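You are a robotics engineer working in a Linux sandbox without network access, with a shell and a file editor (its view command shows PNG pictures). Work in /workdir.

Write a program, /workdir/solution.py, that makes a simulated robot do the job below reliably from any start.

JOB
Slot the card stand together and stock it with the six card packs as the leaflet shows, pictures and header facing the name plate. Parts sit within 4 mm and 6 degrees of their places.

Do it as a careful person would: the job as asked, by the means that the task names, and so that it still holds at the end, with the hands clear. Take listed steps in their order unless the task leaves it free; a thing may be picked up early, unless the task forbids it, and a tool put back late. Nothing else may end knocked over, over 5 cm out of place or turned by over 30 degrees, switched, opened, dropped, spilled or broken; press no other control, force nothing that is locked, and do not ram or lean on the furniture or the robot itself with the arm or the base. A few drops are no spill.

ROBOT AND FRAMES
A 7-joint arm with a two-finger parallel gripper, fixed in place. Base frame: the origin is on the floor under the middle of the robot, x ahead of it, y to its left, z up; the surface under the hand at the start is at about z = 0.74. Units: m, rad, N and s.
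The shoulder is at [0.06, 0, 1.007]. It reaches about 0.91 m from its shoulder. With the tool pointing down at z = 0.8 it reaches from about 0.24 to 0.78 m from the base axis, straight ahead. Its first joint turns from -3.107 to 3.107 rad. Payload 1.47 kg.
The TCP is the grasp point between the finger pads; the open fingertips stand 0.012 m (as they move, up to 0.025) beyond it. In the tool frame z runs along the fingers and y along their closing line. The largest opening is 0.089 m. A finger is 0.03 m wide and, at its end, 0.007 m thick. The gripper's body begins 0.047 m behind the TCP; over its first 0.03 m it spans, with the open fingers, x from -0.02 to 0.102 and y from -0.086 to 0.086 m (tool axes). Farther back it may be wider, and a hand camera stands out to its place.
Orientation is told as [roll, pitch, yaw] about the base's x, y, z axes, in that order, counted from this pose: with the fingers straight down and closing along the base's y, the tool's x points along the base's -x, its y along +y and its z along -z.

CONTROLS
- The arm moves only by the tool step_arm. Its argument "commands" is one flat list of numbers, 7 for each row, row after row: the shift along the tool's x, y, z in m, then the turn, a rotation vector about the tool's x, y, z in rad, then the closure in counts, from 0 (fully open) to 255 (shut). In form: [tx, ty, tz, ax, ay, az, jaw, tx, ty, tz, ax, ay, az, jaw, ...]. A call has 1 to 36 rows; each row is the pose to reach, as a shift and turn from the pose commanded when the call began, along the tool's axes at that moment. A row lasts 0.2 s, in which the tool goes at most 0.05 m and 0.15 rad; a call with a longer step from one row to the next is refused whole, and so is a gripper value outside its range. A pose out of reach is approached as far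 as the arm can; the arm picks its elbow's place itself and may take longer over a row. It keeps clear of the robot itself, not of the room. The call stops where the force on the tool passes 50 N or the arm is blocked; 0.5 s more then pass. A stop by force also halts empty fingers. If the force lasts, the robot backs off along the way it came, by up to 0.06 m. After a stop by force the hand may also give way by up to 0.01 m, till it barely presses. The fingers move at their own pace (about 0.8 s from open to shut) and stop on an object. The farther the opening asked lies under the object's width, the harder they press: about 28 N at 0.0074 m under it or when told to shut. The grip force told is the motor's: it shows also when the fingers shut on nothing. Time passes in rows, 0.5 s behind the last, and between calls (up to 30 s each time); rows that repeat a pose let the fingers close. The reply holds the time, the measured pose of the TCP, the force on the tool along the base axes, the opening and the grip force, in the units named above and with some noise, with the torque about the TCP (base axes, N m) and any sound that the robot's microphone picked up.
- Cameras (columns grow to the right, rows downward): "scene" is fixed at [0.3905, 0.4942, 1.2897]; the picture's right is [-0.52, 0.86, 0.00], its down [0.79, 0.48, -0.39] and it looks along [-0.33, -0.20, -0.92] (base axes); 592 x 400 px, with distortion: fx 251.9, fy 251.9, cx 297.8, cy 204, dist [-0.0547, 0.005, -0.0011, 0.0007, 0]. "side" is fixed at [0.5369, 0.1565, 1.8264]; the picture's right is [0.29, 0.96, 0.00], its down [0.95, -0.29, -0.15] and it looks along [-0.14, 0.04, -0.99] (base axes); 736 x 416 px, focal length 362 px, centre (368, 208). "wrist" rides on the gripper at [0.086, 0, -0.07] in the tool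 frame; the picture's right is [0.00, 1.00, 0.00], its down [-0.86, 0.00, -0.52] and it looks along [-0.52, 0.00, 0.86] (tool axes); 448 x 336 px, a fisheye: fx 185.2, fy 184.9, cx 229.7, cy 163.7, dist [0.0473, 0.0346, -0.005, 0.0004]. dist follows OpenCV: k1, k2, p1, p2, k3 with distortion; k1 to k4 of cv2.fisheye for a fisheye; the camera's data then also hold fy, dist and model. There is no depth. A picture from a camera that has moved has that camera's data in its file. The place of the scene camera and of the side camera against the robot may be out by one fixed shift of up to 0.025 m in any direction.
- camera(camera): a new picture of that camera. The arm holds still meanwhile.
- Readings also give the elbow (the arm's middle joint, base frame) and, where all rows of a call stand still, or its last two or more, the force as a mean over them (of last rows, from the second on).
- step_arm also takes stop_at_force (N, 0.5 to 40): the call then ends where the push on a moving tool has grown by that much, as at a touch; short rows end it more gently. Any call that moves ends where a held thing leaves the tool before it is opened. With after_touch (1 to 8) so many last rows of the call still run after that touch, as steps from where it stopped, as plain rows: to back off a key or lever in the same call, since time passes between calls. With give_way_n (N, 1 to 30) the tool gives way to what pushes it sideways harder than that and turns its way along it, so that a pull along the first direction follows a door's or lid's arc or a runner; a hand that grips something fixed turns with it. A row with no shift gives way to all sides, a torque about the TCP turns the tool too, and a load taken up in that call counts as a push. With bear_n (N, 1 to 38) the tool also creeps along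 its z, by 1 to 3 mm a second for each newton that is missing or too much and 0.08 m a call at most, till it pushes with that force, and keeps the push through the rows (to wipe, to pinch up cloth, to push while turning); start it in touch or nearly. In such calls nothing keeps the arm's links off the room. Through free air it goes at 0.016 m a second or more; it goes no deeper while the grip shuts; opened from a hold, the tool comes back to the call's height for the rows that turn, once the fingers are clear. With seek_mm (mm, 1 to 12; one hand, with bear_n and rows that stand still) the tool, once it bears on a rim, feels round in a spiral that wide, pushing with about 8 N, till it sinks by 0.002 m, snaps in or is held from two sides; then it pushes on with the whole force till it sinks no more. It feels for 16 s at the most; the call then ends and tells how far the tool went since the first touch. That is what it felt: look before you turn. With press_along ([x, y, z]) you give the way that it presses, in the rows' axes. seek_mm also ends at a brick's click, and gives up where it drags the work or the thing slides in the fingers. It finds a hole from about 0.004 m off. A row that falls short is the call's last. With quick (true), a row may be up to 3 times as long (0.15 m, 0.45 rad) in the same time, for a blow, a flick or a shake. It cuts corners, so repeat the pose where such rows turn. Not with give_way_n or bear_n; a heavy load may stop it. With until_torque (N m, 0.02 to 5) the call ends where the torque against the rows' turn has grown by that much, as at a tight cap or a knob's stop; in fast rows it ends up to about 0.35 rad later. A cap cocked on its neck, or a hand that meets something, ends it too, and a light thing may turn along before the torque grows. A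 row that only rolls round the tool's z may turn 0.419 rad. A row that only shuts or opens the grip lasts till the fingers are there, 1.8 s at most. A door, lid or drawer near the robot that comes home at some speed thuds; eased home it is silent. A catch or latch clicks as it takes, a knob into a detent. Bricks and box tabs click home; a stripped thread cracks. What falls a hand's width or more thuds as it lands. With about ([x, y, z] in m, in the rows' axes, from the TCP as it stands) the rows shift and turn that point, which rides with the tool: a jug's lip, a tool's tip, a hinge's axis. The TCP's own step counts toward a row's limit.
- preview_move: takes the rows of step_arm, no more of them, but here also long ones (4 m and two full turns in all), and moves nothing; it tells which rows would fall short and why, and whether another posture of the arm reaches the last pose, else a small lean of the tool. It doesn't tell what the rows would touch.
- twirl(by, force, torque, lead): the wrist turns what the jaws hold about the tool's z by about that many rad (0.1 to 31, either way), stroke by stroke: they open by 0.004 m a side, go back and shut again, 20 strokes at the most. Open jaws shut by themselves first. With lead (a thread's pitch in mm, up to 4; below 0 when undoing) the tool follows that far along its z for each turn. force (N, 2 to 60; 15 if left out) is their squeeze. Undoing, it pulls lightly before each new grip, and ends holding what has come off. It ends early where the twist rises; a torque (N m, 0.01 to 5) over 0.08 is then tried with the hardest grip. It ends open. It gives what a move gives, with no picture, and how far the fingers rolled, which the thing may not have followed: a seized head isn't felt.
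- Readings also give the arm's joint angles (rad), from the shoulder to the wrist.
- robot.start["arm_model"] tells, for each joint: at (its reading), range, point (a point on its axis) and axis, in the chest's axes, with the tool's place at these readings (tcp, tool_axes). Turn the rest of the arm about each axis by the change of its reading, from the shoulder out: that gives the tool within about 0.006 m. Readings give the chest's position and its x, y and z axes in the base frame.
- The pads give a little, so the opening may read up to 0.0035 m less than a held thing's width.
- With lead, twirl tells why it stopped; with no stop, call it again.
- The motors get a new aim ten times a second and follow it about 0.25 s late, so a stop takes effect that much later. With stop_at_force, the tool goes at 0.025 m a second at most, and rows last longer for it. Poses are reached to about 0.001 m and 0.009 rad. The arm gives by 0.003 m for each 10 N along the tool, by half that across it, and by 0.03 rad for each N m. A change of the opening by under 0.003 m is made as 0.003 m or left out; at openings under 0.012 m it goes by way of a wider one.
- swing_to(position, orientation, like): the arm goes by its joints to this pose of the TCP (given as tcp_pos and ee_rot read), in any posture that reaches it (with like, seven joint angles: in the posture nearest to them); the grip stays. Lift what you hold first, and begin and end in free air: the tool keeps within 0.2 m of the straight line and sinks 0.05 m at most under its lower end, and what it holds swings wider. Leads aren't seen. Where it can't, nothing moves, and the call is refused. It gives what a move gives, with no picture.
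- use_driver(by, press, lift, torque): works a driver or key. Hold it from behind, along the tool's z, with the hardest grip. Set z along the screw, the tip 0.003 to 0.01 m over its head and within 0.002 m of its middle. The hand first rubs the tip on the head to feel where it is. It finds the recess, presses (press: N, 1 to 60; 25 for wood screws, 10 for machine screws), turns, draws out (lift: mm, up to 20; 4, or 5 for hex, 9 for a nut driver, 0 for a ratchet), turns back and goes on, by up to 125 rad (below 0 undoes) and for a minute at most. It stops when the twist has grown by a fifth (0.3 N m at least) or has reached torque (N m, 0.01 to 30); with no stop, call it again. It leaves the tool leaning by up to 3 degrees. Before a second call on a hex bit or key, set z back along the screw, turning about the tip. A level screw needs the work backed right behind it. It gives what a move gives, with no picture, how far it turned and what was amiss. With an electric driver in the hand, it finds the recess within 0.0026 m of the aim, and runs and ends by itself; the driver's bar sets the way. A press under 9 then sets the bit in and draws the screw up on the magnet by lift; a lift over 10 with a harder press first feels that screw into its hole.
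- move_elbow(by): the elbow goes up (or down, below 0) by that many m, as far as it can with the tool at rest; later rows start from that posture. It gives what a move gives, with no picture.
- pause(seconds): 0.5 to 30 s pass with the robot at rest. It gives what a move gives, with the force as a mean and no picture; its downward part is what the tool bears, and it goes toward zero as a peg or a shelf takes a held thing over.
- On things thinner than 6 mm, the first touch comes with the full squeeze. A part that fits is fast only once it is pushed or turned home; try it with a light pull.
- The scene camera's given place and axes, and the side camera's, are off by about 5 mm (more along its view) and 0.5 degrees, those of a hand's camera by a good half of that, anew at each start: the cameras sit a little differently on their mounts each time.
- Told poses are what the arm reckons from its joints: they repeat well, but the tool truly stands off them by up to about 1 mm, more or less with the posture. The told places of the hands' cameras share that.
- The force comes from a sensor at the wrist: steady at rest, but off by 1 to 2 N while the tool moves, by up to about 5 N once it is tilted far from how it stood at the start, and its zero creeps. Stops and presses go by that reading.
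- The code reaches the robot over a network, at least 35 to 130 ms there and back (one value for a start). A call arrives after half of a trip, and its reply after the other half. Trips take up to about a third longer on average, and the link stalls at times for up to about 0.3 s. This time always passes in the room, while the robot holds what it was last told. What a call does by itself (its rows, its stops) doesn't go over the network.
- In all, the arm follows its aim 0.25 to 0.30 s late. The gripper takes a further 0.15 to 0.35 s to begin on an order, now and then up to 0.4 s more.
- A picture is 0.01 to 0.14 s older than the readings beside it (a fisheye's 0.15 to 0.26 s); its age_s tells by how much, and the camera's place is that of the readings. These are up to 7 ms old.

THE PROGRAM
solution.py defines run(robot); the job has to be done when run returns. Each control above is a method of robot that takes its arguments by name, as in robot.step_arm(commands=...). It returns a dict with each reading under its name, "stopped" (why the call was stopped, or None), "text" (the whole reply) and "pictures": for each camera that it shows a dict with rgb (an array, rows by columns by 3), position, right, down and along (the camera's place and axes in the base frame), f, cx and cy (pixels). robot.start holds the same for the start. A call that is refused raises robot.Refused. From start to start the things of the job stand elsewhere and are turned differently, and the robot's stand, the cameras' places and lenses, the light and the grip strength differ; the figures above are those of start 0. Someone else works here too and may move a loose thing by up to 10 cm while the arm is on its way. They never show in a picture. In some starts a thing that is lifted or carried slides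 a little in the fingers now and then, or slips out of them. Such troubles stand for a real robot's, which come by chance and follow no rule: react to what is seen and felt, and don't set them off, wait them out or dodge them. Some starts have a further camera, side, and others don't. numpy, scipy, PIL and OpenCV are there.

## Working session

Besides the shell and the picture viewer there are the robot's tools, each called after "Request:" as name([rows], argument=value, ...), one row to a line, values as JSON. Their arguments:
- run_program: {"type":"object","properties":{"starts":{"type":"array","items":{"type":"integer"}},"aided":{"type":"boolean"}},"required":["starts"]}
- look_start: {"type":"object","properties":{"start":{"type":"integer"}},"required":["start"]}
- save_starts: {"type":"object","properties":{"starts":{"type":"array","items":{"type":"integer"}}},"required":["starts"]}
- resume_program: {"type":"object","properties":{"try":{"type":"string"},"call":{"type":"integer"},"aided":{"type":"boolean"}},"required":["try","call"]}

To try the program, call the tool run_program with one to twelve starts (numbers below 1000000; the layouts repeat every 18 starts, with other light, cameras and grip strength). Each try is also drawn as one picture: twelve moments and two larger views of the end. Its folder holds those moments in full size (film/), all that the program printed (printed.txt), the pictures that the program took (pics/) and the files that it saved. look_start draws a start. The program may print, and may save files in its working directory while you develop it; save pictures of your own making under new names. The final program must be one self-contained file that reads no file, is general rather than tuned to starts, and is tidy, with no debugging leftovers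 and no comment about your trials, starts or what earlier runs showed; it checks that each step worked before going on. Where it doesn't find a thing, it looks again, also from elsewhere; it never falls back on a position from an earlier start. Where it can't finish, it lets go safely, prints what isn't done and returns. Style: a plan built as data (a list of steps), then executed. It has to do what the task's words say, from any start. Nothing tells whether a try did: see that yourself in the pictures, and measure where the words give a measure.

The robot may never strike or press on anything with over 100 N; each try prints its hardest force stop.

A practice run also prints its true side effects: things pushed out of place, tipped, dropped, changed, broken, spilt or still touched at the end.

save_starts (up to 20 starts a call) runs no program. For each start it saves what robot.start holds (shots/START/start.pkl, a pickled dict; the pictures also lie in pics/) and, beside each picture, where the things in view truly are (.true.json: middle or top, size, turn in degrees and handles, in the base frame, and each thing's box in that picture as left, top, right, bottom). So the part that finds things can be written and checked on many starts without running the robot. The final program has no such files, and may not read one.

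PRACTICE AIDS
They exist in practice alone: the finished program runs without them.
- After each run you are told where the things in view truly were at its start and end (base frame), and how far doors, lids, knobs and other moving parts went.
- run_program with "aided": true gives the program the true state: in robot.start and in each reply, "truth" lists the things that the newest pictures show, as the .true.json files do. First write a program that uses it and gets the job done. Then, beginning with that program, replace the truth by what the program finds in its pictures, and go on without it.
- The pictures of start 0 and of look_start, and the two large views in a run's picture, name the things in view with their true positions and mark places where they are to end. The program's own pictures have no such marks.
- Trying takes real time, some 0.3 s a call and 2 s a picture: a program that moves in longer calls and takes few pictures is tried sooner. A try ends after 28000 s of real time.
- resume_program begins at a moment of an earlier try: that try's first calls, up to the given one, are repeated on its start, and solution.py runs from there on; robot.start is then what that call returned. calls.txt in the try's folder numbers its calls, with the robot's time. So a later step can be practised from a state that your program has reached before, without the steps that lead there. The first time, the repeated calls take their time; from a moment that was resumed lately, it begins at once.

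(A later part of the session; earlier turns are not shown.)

View /workdir/v/s.png

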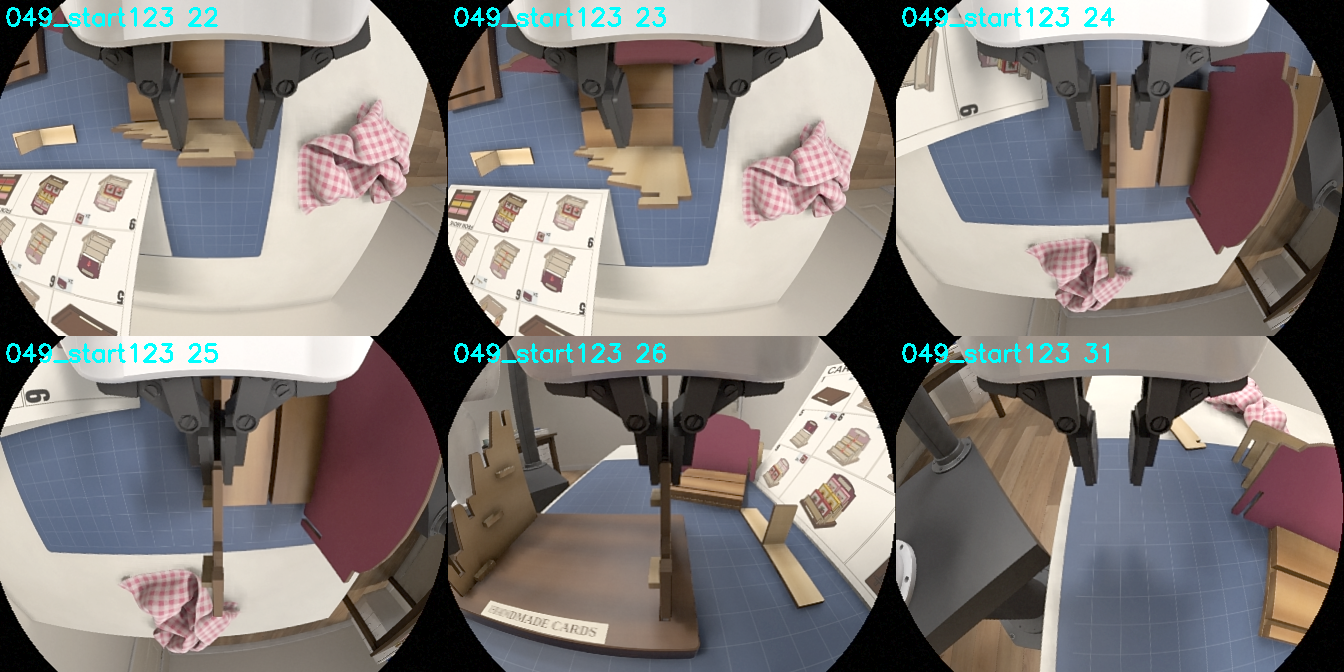

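```bash
cd /workdir; ls; wc -l src/*.py
```

```text
A3.pkl
above.pkl
base.py
build.sh
data.py
dev.py
e.py
e1.py
e2.py
e3.py
e4.py
e5.py
e6.py
e7.py
e8.py
e9.py
ed.py
final_v1.py
final_v2.py
lib0.py
meas.py
mkresume.py
mount3.pkl
o1.txt
o2.txt
pics
runs
sheet.py
shots
sol.py
solution.py
src
src_bak_ctx4
src_bak_ctx5
src_bak_ctx6
src_bak_ctx7
src_bak_ctx7b
src_bak_ctx8
start0
t1.py
t10.py
t11.py
t12.py
t13.py
t14.py
t15.py
t16.py
t17.py
t18.py
t19.py
t2.py
t20.py
t21.py
t22.py
t23.py
t24.py
t25.py
t26.py
t27.py
t28.py
t29.py
t3.py
t30.py
t31.py
t32.py
t33.py
t34.py
t35.py
t36.py
t37.py
t38.py
t39.py
t4.py
t40.py
t41.py
t42.py
t43.py
t44.py
t45.py
t46.py
t47.py
t48.py
t49.py
t5.py
t50.py
t51.py
t52.py
t53.py
t54.py
t55.py
t56.py
t57.py
t58.py
t59.py
t6.py
t60.py
t61.py
t62.py
t63.py
t64.py
t65.py
t66.py
t67.py
t68.py
t69.py
t7.py
t70.py
t71.py
t72.py
t73.py
t74.py
t75.py
t76.py
t77.py
t78.py
t8.py
t9.py
v
   173 src/a_geometry.py
   146 src/b_parts.py
   218 src/c_camera.py
   406 src/d_finder.py
   159 src/e_room.py
   236 src/f_grips.py
   108 src/g_arm.py
    21 src/h_plan.py
   246 src/i_eyes.py
   350 src/j_worker.py
    43 src/z_collect.py
    83 src/z_dev.py
    24 src/z_drop.py
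    24 src/z_drop2.py
    23 src/z_drop3.py
    15 src/z_resume.py
    18 src/z_slide.py
    11 src/z_x.py
  2304 total
```

```bash
cd /workdir; cat src/f_grips.py
```

```text
# ---------------------------------------------------------------- grips

PAD = np.array([(x, 0, z) for x in np.arange(-14.5, 15) for z in np.arange(-29.5, 0)]) * MM
STAND_OFF = shift(z=-0.045)


def fingertips(axis, anchor, tilt, side):
    """The frame of fingertips at an anchor that close along an axis and lean about it."""
    closing = np.eye(3)[axis]
    along = turn(closing, tilt * DEG)[:3, :3] @ (-Z if axis < 2 else -Y)
    return frame(np.array([np.cross(side * closing, along), side * closing, along]).T, np.multiply(anchor, MM))


def grips(boxes, axis, anchor, tilts, depths, offsets=(0,), cost=0.0, copies=(np.eye(4),)):
    """Grips that close on boxes along an axis, leaning about that axis, with the tips a depth past an anchor.

    A grip is the tool's pose in the thing's frame, the width between the pads and a cost, which
    grows as the pads touch less of the boxes.
    """
    width, found = 2 * boxes[0, 1, axis], []
    for tilt, side, depth, offset in itertools.product(tilts, (1, -1), depths, offsets):
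        tips = fingertips(axis, anchor, tilt, side) @ shift(offset * MM, 0, depth * MM)
        touching = PAD[within(boxes, apply(tips, PAD))]
        if len(touching) >= 45 and touching.std(0).sum() > 6 * MM:
            weakness = 25 / np.sqrt(len(touching)) + abs(offset) / 20
            found += [(copy @ tips @ shift(z=-fingertip(width)), width, cost + weakness) for copy in copies]
    return found


def rim_grips(boxes, axis):
    """Grips on the faces of a board from all round its rim, for a part that has fallen."""
    middle, found = np.average(boxes[:, 0], axis=0, weights=boxes[:, 1].prod(1)), []
    for tilt, offset in itertools.product(range(0, 360, 15), range(-80, 81, 20)):
        ray = apply(fingertips(axis, middle / MM, tilt, 1), (offset * X + np.outer(np.arange(-120, 120), Z)) * MM)
        for rim in ray[within(boxes, ray)][:1]:
            found += grips(boxes, axis, rim / MM, (tilt,), (18,), cost=2 + np.linalg.norm(rim - middle) / 0.06)
    return found


def edge_grips(axis, anchor, width, down, depth=2):
    """Grips on the edges of a panel that lies flat. A corner of each pad comes down a depth past the anchor."""
    closing, found = np.eye(3)[axis], []
    for tilt, side in itertools.product((-55, -45, -35, -26, -12, 0, 12, 26, 35, 45, 55), (1, -1)):
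        along = turn(closing, tilt * DEG)[:3, :3] @ down
        across = np.cross(side * closing, along)
        tips = frame(np.array([across, side * closing, along]).T,
                     (anchor + depth * down - 15.5 * across * np.sign(round(across @ down, 3))) * MM)
        found.append((tips @ shift(z=-fingertip(width * MM)), width * MM, 5))
    return found


def panel_grips(shape, height):
    found = grips(shape.boxes, 1, (0, 0, height), range(-30, 31, 10), (14, 19)) + rim_grips(shape.boxes, 1)
    found += grips(shape.boxes, 1, (0, 0, height), (0,), (10,), cost=1)
    for x, down in itertools.product((-45, -15, 15, 45), (Y, -Y)):
        found += edge_grips(2, (x, 0, height / 2), height, down) if height * MM < FULL_OPENING else []
    return found


def side_grips(shape, inward):
    board = shape.boxes[shape.boxes[:, 0, 0] == 0]
    found = grips(board, 0, (0, 19, 110), (-10, 0, 10), (18,)) + rim_grips(board, 0)
    for (y, height), down in itertools.product(((-9, 76), (-26, 76), (-43, 42)), (X, -X)):
        found += edge_grips(2, (0, y, height / 2), height, down)
    for (middle, half), axis in itertools.product(shape.boxes[shape.boxes[:, 0, 0] != 0] / MM, (1, 2)):
        found += edge_grips(axis, middle, 2 * half[axis], -inward * X, 1.7)
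    return found


TILTS = (-62, -55, -45, -35, -25, -15, 0, 15, 25, 35, 45, 55, 62)
GRIPS = {
    LEFT_SIDE: side_grips(LEFT_SIDE, 1),
    RIGHT_SIDE: side_grips(RIGHT_SIDE, -1),
    LOW_RAIL: panel_grips(LOW_RAIL, 38),
    TALL_RAIL: panel_grips(TALL_RAIL, 72),
    HEADER: panel_grips(HEADER, 125),
    SHELF: (grips(SHELF.boxes[1:], 0, (0, 0, 53), TILTS, (4, 9, 15, 25), (-12, -6, 0, 6, 12))
            + grips(SHELF.boxes[1:], 0, (0, 0, 30), (-120, -90, -60, -45, 45, 60, 90, 120), (0, 8), cost=1)
            + grips(SHELF.boxes[1:], 1, (0, 0, 45), TILTS, (4, 10, 20), (-10, 0, 10))
            + rim_grips(SHELF.boxes, 1) + rim_grips(SHELF.boxes[:1], 2)),
    PACK: (grips(PACK.boxes, 0, (0, 0, 38), TILTS, (7, 12, 20), (-10, -5, 0, 5, 10), copies=QUARTERS)
           + grips(PACK.boxes, 0, (0, 0, 0), (-135, -120, -105, -90, -75, -60, -45, 45, 60, 75, 90, 105, 120, 135),
                   (-4, 0, 6), cost=1, copies=QUARTERS[:2])
           + grips(PACK.boxes, 1, (0, 0, 38), TILTS, (15, 28), (-15, 0, 15), copies=QUARTERS)),
}
GRIPS = {shape: [np.array(column) for column in zip(*rows)] for shape, rows in GRIPS.items()}


def opening(width, tight=False):
    """How wide the fingers open to take a thing of this width, or to let it go in a tight place."""
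    return min(FULL_OPENING, width + (0.004 if tight and width > 0.012 else 0.012 if tight else 0.016))


class Spot:
    """A pose where a thing rests or is to rest, and what each grip costs there.

    way lists the offsets, in the base frame, by which the thing comes down to it;
    back is the side from which the camera sees little of it.
    """

    def __init__(self, room, shape, pose, way=(0.03 * Z,), taking=False, back=np.zeros(3)):
        self.room, self.shape, self.pose, self.way, self.taking = room, shape, pose, way, taking
        self.itself = Room([Body("", shape, pose)])
        self.tools = pose @ GRIPS[shape][0]
        passes = np.array([self.tools, shift(*way[0]) @ self.tools, self.tools @ STAND_OFF])
        self.guess = strain(passes).max(0) + np.maximum(self.tools[:, :3, 0] @ back, 0)
        self.face_down = shape is PACK and pose[2, 1] > 0.7
        self.known = {}

    def cost(self, grip):
        if grip not in self.known:
            self.known[grip] = self.guess[grip] + self.tightness(grip)
        return self.known[grip]

    def tightness(self, grip):
        """What it costs that the hand has little room here; infinite if it has none."""
        tool, width = self.tools[grip], GRIPS[self.shape][1][grip]
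        hand = hand_boxes(opening(width) if self.taking else max(width, opening(0.005, True)))
        if self.itself.gap(tool, hand_boxes(opening(width, True))) < 1.5 * MM:
            return np.inf
        least = np.inf
        for pose in [tool, *line(tool, tool @ STAND_OFF, 0.016), *(shift(*offset) @ tool for offset in self.way)]:
            least = min(least, self.room.gap(pose, hand, 0.008))
            if least < (1.5 if self.taking else 0.4) * MM:
                return np.inf
        if min(self.room.arm_gap(tool), self.room.arm_gap(tool @ STAND_OFF)) < 0.003:
            return np.inf
        return 3 * (1 - least / 0.008) ** 2


def best_grip(start, goals):
    """The cheapest grip that suits a spot and one of the goals: its cost, its number and that goal."""
    guesses = GRIPS[start.shape][2] + start.guess + np.array([goal.guess for goal in goals])
    best = (np.inf, None, None)
    for k, grip in zip(*np.unravel_index(np.argsort(guesses, axis=None), guesses.shape)):
        if guesses[k, grip] >= best[0]:
            break
        if np.isfinite(start.cost(grip)):
            cost = GRIPS[start.shape][2][grip] + start.cost(grip) + goals[k].cost(grip)
            if cost < best[0]:
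                best = (cost, grip, goals[k])
    return best


def mat_stops(room, shape, bench):
    """Free places on the mat to set a thing down for a new grip: a spot to put it on and one to take it from."""
    probe = np.array([box((-25, 25), (-25, 25), (12, 100))])
    places = [bench @ shift(x, y) for x in np.arange(-0.34, 0.35, 0.015) for y in np.arange(-0.24, 0.15, 0.015)]
    loose = Room([body for body in room.bodies if body.shape is not BENCH])

    def merit(place):
        off = abs(radius_of(place) - 0.56)
        return loose.gap(place, probe, 0.06) - 0.35 * max(0, off - 0.08) - 0.01 * off - 0.06 * room.hazard(place[:3, 3])

    def free(pose):
        return room.over_mat(apply(pose, shape.points[::20]), 0.005) and loose.gap(pose, shape.boxes) > 0.015

    places, stops = sorted(places, key=merit, reverse=True)[:350], []
    for rest, yaw in itertools.product(RESTS[shape], range(0, 360, 30)):
        chosen = []
        for pose in (place @ turn(Z, yaw * DEG) @ rest for place in places):
            if all(np.linalg.norm((pose - other)[:3, 3]) > 0.07 for other in chosen) and free(pose):
                chosen.append(pose)
            if len(chosen) == 6:
                break
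        stops += [(Spot(room, shape, pose), Spot(room, shape, pose, taking=True)) for pose in chosen]
    for put, _ in stops:
        put.guess += 3 * room.hazard(put.pose[:3, 3])
    return stops


def fixture_stops(room, shape, fixture):
    """The same on top of the plinth, or for a panel in the free slots of the rack, upright or on its end."""
    others = Room([body for body in room.bodies if body is not fixture])
    if fixture.shape is PLINTH:
        seats = [flat(x, 0, 0, yaw * DEG) @ rest
                 for x in (-0.03, 0.03) for yaw in range(0, 360, 20) for rest in RESTS[shape]]
    else:
        seats = [shift(*slot[:3, 3]) @ flip @ stance
                 for _, slot in RACK_SLOTS for flip in FLIPS for stance in STANCES.get(shape, ())]
    return [(Spot(room, shape, pose, (0.022 * Z,)), Spot(room, shape, pose, taking=True))
            for pose in (fixture.pose @ seat for seat in seats) if others.gap(pose, shape.boxes) > 0.005]


def plan_grip(start, goals, stops, direct=True):
    """The first grip and goal of the cheapest way to one of the goals, with as few stopovers as will do.

    A pack that lies face down has to show its picture first.
    """
    best = best_grip(start, goals) if direct and not start.face_down else (np.inf, None, None)
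    if best[0] < 7.5:
        return best[1:]
    stops, onward = stops(), {goal: 0.0 for goal in goals}
    for further in range(4):
        last, onward = onward, {}
        for put, take in stops:
            if put not in last and (further or not put.face_down):
                cost, _, goal = best_grip(take, list(last))
                if goal:
                    onward[put] = last[goal] + cost + 2 * apart(put.pose, goal.pose)[0]
        ways = [(cost + onward[put] + 2 * apart(start.pose, put.pose)[0], grip, put)
                for put in onward for cost, grip, _ in [best_grip(start, [put])]]
        best = min([best, *ways], key=lambda way: way[0])
        if best[2] or not onward:
            break
    return best[1:]


def pushes(room, body):
    """Pushes that slide a part into the open, best first: its new spot, and where the shut fingers begin and end."""
    boxes, hand, itself = body.shape.boxes, hand_boxes(0.004), Room([body])
    middle, height = apply(body.pose, body.shape.points.mean(0)), max(lowest(body.pose, boxes), MAT) + 2.5 * MM
    tools = [turn(Z, yaw * DEG) @ turn(Y, lean * DEG) @ turn(Z, spin * DEG) @ DOWN
             for lean in (0, 15, 30) for yaw in range(0, 360, 30) for spin in range(0, 360 if lean else 1, 90)]
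    tools = sorted((shift(*middle[:2], height - lowest(tool, hand)) @ tool for tool in tools), key=strain)

    def slides(way):
        gaps = [room.gap(shift(*way * part + 0.003 * Z) @ body.pose, boxes, 0.002) for part in np.linspace(0, 1, 8)]
        return room.over_mat(middle + way, 0.06) and min(gaps) > gaps[0] - MM

    def free(tool):
        return np.isfinite(strain(tool)) and min(room.gap(tool, hand, 0.003), room.arm_gap(tool)) > 2 * MM

    ways = filter(slides, (far * turn(Z, yaw * DEG)[:3, 0] for far in (0.05, 0.1) for yaw in range(0, 360, 20)))
    spots = [Spot(room, body.shape, shift(*way) @ body.pose, taking=True) for way in ways]
    for spot in sorted(spots, key=lambda spot: best_grip(spot, [spot])[0]):
        way = (spot.pose - body.pose)[:3, 3]
        for tool in tools if best_grip(spot, [spot])[2] else ():
            behind = (shift(*-far * unit(way)) @ tool for far in np.arange(0, 0.4, 0.004))
            first = next(pose for pose in behind if itself.gap(pose, hand) > 0.006)
            last = shift(*way + 0.008 * unit(way)) @ first
            if all(map(free, [shift(z=0.04) @ first, first, *line(first, last)])):
                yield spot, first, last
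                break
```

```bash
cd /workdir; cat src/j_worker.py
```

```text
# ---------------------------------------------------------------- handling the parts

RELEASED = give(1.2, 1.2, 2, 1, 1, 0.8)
NUDGES = ((0, 0), (0, 0), (0.9, 0), (-0.9, 0), (0, 1), (0, -1), (0.9, 1), (-0.9, -1), (0.9, -1), (-0.9, 1))
WIDE_NUDGES = [(0, y) for y in (0, 0, 1, -1, 2, -2, 3, -3, 0)]


class Worker(Watcher):
    """Carries out the steps of the plan."""

    def __init__(self, robot):
        super().__init__(robot)
        self.grip = self.origin = self.focus = None
        self.redone, self.failed = [], []

    # ------------------------------------------------------------ what to do next

    def to_come(self, steps):
        """The parts that these steps will add to the stand."""
        return [Body(step.part, SHAPES[step.part], self.place(step)) for step in steps if step not in self.placed]

    def goals(self, step, room):
        """The spots in the stand that would do for a step."""
        stand, shape = self.plinth.pose, SHAPES[step.part]
        way = [stand[:3, :3] @ offset * MM for offset in step.way]
        aim = self.place(step) @ shift(*np.multiply(step.aim, MM))
        back = stand[:3, 1] * (1 if shape in STANCES else 4)
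        return [Spot(room, shape, aim @ flip, way, back=back) for flip in FLIPS[:1 + step.reversible]]

    def start(self, body, *without):
        """Where a part rests, as a spot to take it from. Grips that have failed on it cost more."""
        spot, widths = Spot(self.room(body, *without), body.shape, body.pose, taking=True), GRIPS[body.shape][1]
        for grip in (grip for other, grip in self.failed if other is body):
            spot.guess += 0.7 * (widths == widths[grip]) + 1.5 * (np.arange(len(widths)) == grip)
        return spot

    def stops(self, room, shape, *keep_off):
        """All stopovers for a part that are clear of these spaces."""
        stops = fixture_stops(room, shape, self.rack) + mat_stops(room, shape, self.bench.pose)
        stops += fixture_stops(room, shape, self.plinth)
        return [stop for stop in stops if all(stop[0].itself.gap(*space) > 0.018 for space in keep_off)]

    def in_the_way(self, steps):
        """The loose parts that lie where these steps are to put theirs."""
        parts = self.to_come(steps)
        return [body for body in self.loose() if parts and Room(parts).gap(body.pose, body.shape.boxes) < 0.005]

    def step_for(self, body):
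        return next(step for step in FITTINGS if step.part == body.name and step not in self.placed)

    def aside(self, body, *keep_off):
        """The move by which a part is best set aside for later, clear of these spaces, or None."""
        step, start = self.step_for(body), self.start(body)
        later = Room(start.room.bodies + self.to_come(FITTINGS[:FITTINGS.index(step)]))
        goals = self.goals(step, later)
        grip, goal = plan_grip(start, goals, lambda: self.stops(later, body.shape, *keep_off), direct=False)
        if goal is None and not self.placed and body.shape not in STANCES:
            tops = [self.plinth.pose @ turn(Z, yaw * DEG) @ RESTS[body.shape][0] for yaw in range(0, 360, 15)]
            grip, goal = best_grip(start, [Spot(start.room, body.shape, top) for top in tops])[1:]
        return goal and (self.shift_part, body, grip, goal, None)

    def moves(self, step):
        """The moves that would bring a step nearer, best first. A move is a method and its arguments."""
        yield from (self.aside(body) for body in self.in_the_way([step]) if body.name != step.part)
        options = []
        for body in self.things:
            if body.name == step.part and body not in self.placed.values():
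                start = self.start(body)
                goals, distance = self.goals(step, start.room), np.linalg.norm(body.pose[:3, 3] - SHOULDER)
                urgent = body in self.in_the_way(FITTINGS) or body.pose[2, 2] < 0.99
                options.append((min(best_grip(start, goals)[0], 20) + distance - 30 * urgent, body, start, goals))
        options.sort(key=lambda option: option[0])
        for _, body, start, goals in options:
            grip, goal = plan_grip(start, goals, lambda: self.stops(start.room, body.shape))
            yield goal and (self.shift_part, body, grip, goal, step if goal in goals else None)
        for (_, body, _, _), other in itertools.product(options, self.things):
            near = apart(body.pose, other.pose)[0] < 0.3
            if near and other.shape in GRIPS and other not in (body, *self.placed.values()):
                yield from self.unblock(body, [other])
        for body in (body for body in self.loose() if body.name == step.part):
            yield from self.way_out(body)

    def make_room(self, others, width, *tools):
        """Moves that take some of these parts out of the space that hand and arm need at these poses."""
        spaces = [space for tool in tools for space in [(tool, hand_boxes(width)), *arm_links(tool)]]
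        return (self.aside(other, *spaces) for other in others
                if min(Room([other]).gap(*space) for space in spaces) < 0.014)

    def unblock(self, body, others):
        """Moves that make room for a grip which would fit a part if it were not for these others."""
        freed = self.start(body, *others)
        goals = self.goals(self.step_for(body), freed.room)
        grip, goal = plan_grip(freed, goals, lambda: self.stops(freed.room, body.shape))
        if goal:
            tools = freed.tools[grip], freed.tools[grip] @ STAND_OFF, goal.tools[grip]
            yield from self.make_room(others, opening(GRIPS[body.shape][1][grip]), *tools)

    def way_out(self, body):
        """For a part that no grip fits: a push after which one does, else moves that make room for a grip or a push."""
        for others in ([], [other for other in self.loose() if other is not body]):
            yield from self.unblock(body, others) if others else ()
            room = self.room(body, *others)
            goals, stops = self.goals(self.step_for(body), room), self.stops(room, body.shape)
            for spot, first, last in pushes(room, body):
                if plan_grip(spot, goals, stops.copy)[1]:
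                    yield from self.make_room(others, 0.004, first, last)
                    yield not others and (self.push, body, first, last)
                    break

    def advance(self, moves):
        """Makes the first of these moves. Tells whether there was one."""
        for action, *arguments in filter(None, moves):
            action(*arguments)
            return True
        return False

    # ------------------------------------------------------------ one move

    def confirm(self, body):
        """Measures a part that is about to be taken, and checks the others in view. Gives the picture."""
        for _ in range(3):
            before = body.pose
            picture, found = self.measure({body: looseness(body)})
            for other in [body, *self.loose()]:
                if amiss(found[other], 0.6 if other is body else 0.45):
                    self.focus = other.pose[:3, 3]
                    self.lose(other)
                    raise Trouble(f"the {other.name} is not where it was")
            if apart(before, body.pose)[0] < 0.003:
                break
        return picture

    def take(self, body, grip):
        """Picks a part up. Leaves it, and gives False, if it turns out to stand another way round."""
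        arm, (pose, width, _) = self.arm, (column[grip] for column in GRIPS[body.shape])
        self.focus = body.pose[:3, 3]
        self.spread(opening(width))
        self.go(body.pose @ pose @ STAND_OFF)
        picture = self.confirm(body)
        if self.read([picture], body):
            return False
        arm.move(body.pose @ pose @ shift(z=-0.03))
        touched = arm.feel(body.pose @ pose, 6)
        miss = untwist(inverse(body.pose @ pose) @ arm.tool)
        self.held, self.grip, self.origin = body, grip, body.pose
        body.local, body.parent = inverse(pose @ twist(miss * (1, 0, 1, 0, 1, 0))), picture.hand
        if touched:
            raise Trouble(f"the fingers met something on their way to the {body.name}")
        arm.open_to(max(0.0, width - (0.006 if body.shape is PACK else 0.008)))
        gripped = max(0.0015, width - 0.0052) < arm.width < width + 0.002
        if not gripped or amiss(self.measure({body: self.slack(0, 0.4)})[1][body], 0.5):
            raise Trouble(f"the fingers missed the {body.name}")
        arm.holding = arm.width
        if arm.feel(shift(z=0.018) @ arm.aim, 12):
            raise Trouble(f"the {body.name} is caught")
        return True

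    def slack(self, slide, swing):
        """The give of the held part in the fingers, if it may have slid down and swung by so many mm and degrees."""
        axes = self.held.local[:3, :3]
        closing, down = np.abs(axes[1]), np.abs((self.arm.tool[2, :3] * (1, 0, 1)) @ axes)
        return give(*(0.8 - 0.3 * closing + slide * down + (swing - 0.4) * (1 - closing)),
                    *(0.4 + (swing - 0.4) * (0.3 + 0.7 * closing)))

    def measure_load(self):
        """Measures the held part against the stand. It counts as swung only if that fits the picture clearly better."""
        body = self.held
        picture, found = self.measure({self.plinth: STANDING, body: self.slack(2, 0.4)})
        steady, seat = share(found[body]), body.local
        swung = share(fit([picture], [body], self.things, {body: self.slack(4, 4)})[body])
        if swung < max(steady + 0.15, 0.7):
            body.local = seat
            if amiss(found[body], 0.4):
                raise Trouble(f"the {body.name} has shifted in the fingers")

    def was_in_slot(self):
        """Whether a panel that has stopped too high has only slid in the fingers: then it stops higher by the slot."""
        arm, low, level = self.arm, self.arm.aim, self.arm.tool[2, 3]
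        beside = shift(*0.005 * (low @ self.held.local)[:3, self.held.shape.boxes[0, 1].argmin()]) @ low
        arm.follow([shift(z=0.022) @ low, shift(z=0.022) @ beside], 0.03)
        arm.feel(beside, 5, 0.02)
        return arm.tool[2, 3] - level > 0.007

    def put(self, goal, step=None):
        """Sets the held part down: in the stand if a step is given, else on a stopover."""
        arm, body, anchor = self.arm, self.held, self.plinth if step else self.bench
        seat, width = inverse(anchor.pose) @ goal.pose, GRIPS[body.shape][1][self.grip]

        def tool_at(offset):
            return shift(*offset) @ anchor.pose @ seat @ inverse(body.local)

        def go_down(nudge):
            for k, offset in enumerate(goal.way):
                if k and arm.feel(tool_at(offset + nudge), 5):
                    return
                if k < 2:
                    self.measure_load()
                    arm.move(tool_at(offset + nudge), 0.03)
            room, ends = self.room(body), [tool_at(nudge - sink * Z) for sink in np.arange(6, -8, -1) * MM]
            arm.feel(next((end for end in ends if room.gap(end, hand_boxes(width), 0.004) > 0), ends[-1]), 5, 0.02)

        self.go(tool_at(goal.way[0]), 0.1)
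        self.focus = goal.pose[:3, 3]
        for nudge in NUDGES if step else WIDE_NUDGES:
            go_down(anchor.pose[:3, :2] @ nudge * MM)
            short = arm.tool[2, 3] - tool_at(0 * Z)[2, 3]
            if short < min(0.011, goal.way[0][2] / 3.5):
                break
            if short < 0.024 and body.shape in STANCES and self.was_in_slot():
                body.local = shift(*-short * arm.tool[2, :3]) @ body.local
            arm.move(shift(z=tool_at(goal.way[0])[2, 3] - arm.aim[2, 3]) @ arm.aim, 0.04)
        else:
            raise Trouble(f"the {body.name} does not go in")
        arm.open_to(opening(width, True))
        self.held = None
        body.put(anchor.pose @ seat, self.plinth if step else None)
        if step:
            self.placed[step] = body
        arm.move(arm.aim @ STAND_OFF, 0.05)
        picture, found = self.measure({self.plinth: STANDING, body: RELEASED if step else looseness(body)})
        if amiss(found[body], 0.5 if step else 0.65) or step and not self.in_place(step, body, *TOLERANCE):
            self.review(self.take_stock(self.focus), [step])
        elif self.read([picture], body):
            self.review([], [step])

    def shift_part(self, body, grip, goal, step):
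        """Carries out one move, and remembers the grip if it fails."""
        try:
            if self.take(body, grip):
                self.put(goal, step)
        except Trouble:
            self.failed += [(body, grip)] if self.held else []
            raise

    def push(self, body, first, last):
        """Slides a part along with the shut fingers, and looks where it has got to."""
        arm = self.arm
        self.focus = body.pose[:3, 3]
        self.spread(0.004)
        self.go(shift(z=0.04) @ first)
        self.confirm(body)
        if arm.feel(first, 5):
            raise Trouble(f"the fingers met something on their way to the {body.name}")
        arm.feel(last, 8)
        self.focus = self.focus + (arm.tool - first)[:3, 3]
        arm.move(shift(*0.005 * unit((first - last)[:3, 3]) + 0.003 * Z) @ arm.aim)
        self.lose(body)
        self.take_stock(self.focus)

    def review(self, pictures, steps):
        """Takes those of these steps as not done whose part sits badly and can be taken out again."""
        for step, body in [(step, self.placed[step]) for step in steps if step in self.placed]:
            self.read(pictures, body)
            if not self.in_place(step, body, *TOLERANCE) and body in self.movable() and self.redone.count(step) < 2:
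                start = self.start(body)
                if best_grip(start, [start])[2]:
                    self.redone.append(step)
                    body.put(self.placed.pop(step).pose)

    # ------------------------------------------------------------ the steps

    def gather(self):
        """Fetches the loose parts that lie at the edge of the arm's reach or will be screened by the stand."""
        def effort(body, bodies):
            spot = Spot(Room(bodies), body.shape, body.pose, taking=True)
            return best_grip(spot, [spot])[0] / 2

        for _ in range(8):
            fixed = [body for body in self.things if body not in self.loose()]
            screened = [body for body in self.loose()
                        if effort(body, fixed + self.to_come(FITTINGS)) > max(effort(body, fixed) + 1.5, 5)]
            far = [body for body in self.loose() if radius_of(body.pose) > 0.81]
            if not self.advance(map(self.aside, self.in_the_way(FITTINGS) + screened + far)):
                return

    def install(self, step):
        """Brings a part to its place, by way of stopovers if need be, after any earlier one that has come out."""
        for _ in range(12):
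            due = next((due for due in FITTINGS[:FITTINGS.index(step) + 1] if due not in self.placed), None)
            if due is None:
                return
            if not self.advance(self.moves(due)):
                raise Trouble(f"no {due.part} can be taken")
        raise Trouble(f"the {step.part} does not get to its place")

    def inspect(self):
        """Looks the finished stand over, and mends what can be mended."""
        self.review(self.take_stock(apply(self.plinth.pose, 0.07 * Z)), FITTINGS)
        self.install(FITTINGS[-1])

    # ------------------------------------------------------------ when something goes wrong

    def free_hand(self):
        """Puts what is held back or on a stopover, failing that straight down, and lifts the hand clear."""
        arm, focus = self.arm, self.focus
        with contextlib.suppress(*TROUBLES):
            if arm.holding:
                arm.feel(shift(z=0.03) @ arm.aim, 10)
                room, shape = self.room(self.held), self.held.shape
                spots = [Spot(room, shape, self.origin), *(put for put, _ in self.stops(room, shape))]
                self.put(min(spots, key=lambda spot: spot.cost(self.grip) + (spot is not spots[0])))
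                self.focus = focus
        with contextlib.suppress(*TROUBLES):
            if arm.holding:
                arm.feel(shift(z=TABLE - arm.aim[2, 3]) @ arm.aim, 5)
        if self.held:
            body, self.held = self.held, None
            body.put(arm.tool @ body.local)
            self.focus = np.r_[body.pose[:2, 3], MAT + 0.03]
            body.put(self.origin)
            self.lose(body)
        if self.grip is not None or arm.jaw:
            arm.open_to(arm.width + 0.012)
        arm.feel(shift(z=0.05) @ arm.aim, 10)

    def attempt(self, step):
        """Carries a step out, taking stock and trying again after each trouble. Gives the last trouble, or None."""
        action, last = getattr(self, step.action), None
        for _ in range(8):
            try:
                if last:
                    self.free_hand()
                if last and step.action != "survey":
                    self.take_stock(self.plinth.pose[:3, 3] if self.focus is None else self.focus)
                return action(step) if step.part else action()
            except TROUBLES as trouble:
                last = trouble
        return last

    def withdraw(self):
        """Lets go safely of anything still held and raises the hand well clear."""
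        with contextlib.suppress(*TROUBLES):
            self.free_hand()
        with contextlib.suppress(*TROUBLES):
            self.arm.follow([self.arm.aim, *arch_over(self.arm.aim, self.arm.aim, 1.05, self.arm.spin)[0]], 0.1)


def run(robot):
    worker = Worker(robot)
    for step in PLAN:
        trouble = worker.attempt(step)
        if trouble:
            print(f"Stopped at: {step.action} {step.part}".strip() + f", because {trouble}.")
            break
    worker.withdraw()
    undone = [step.part for step in FITTINGS
              if step not in worker.placed or not worker.in_place(step, worker.placed[step], 4 * MM, 6 * DEG)]
    print("Not in place: " + ", ".join(undone) if undone else "The stand is built and stocked.")
```

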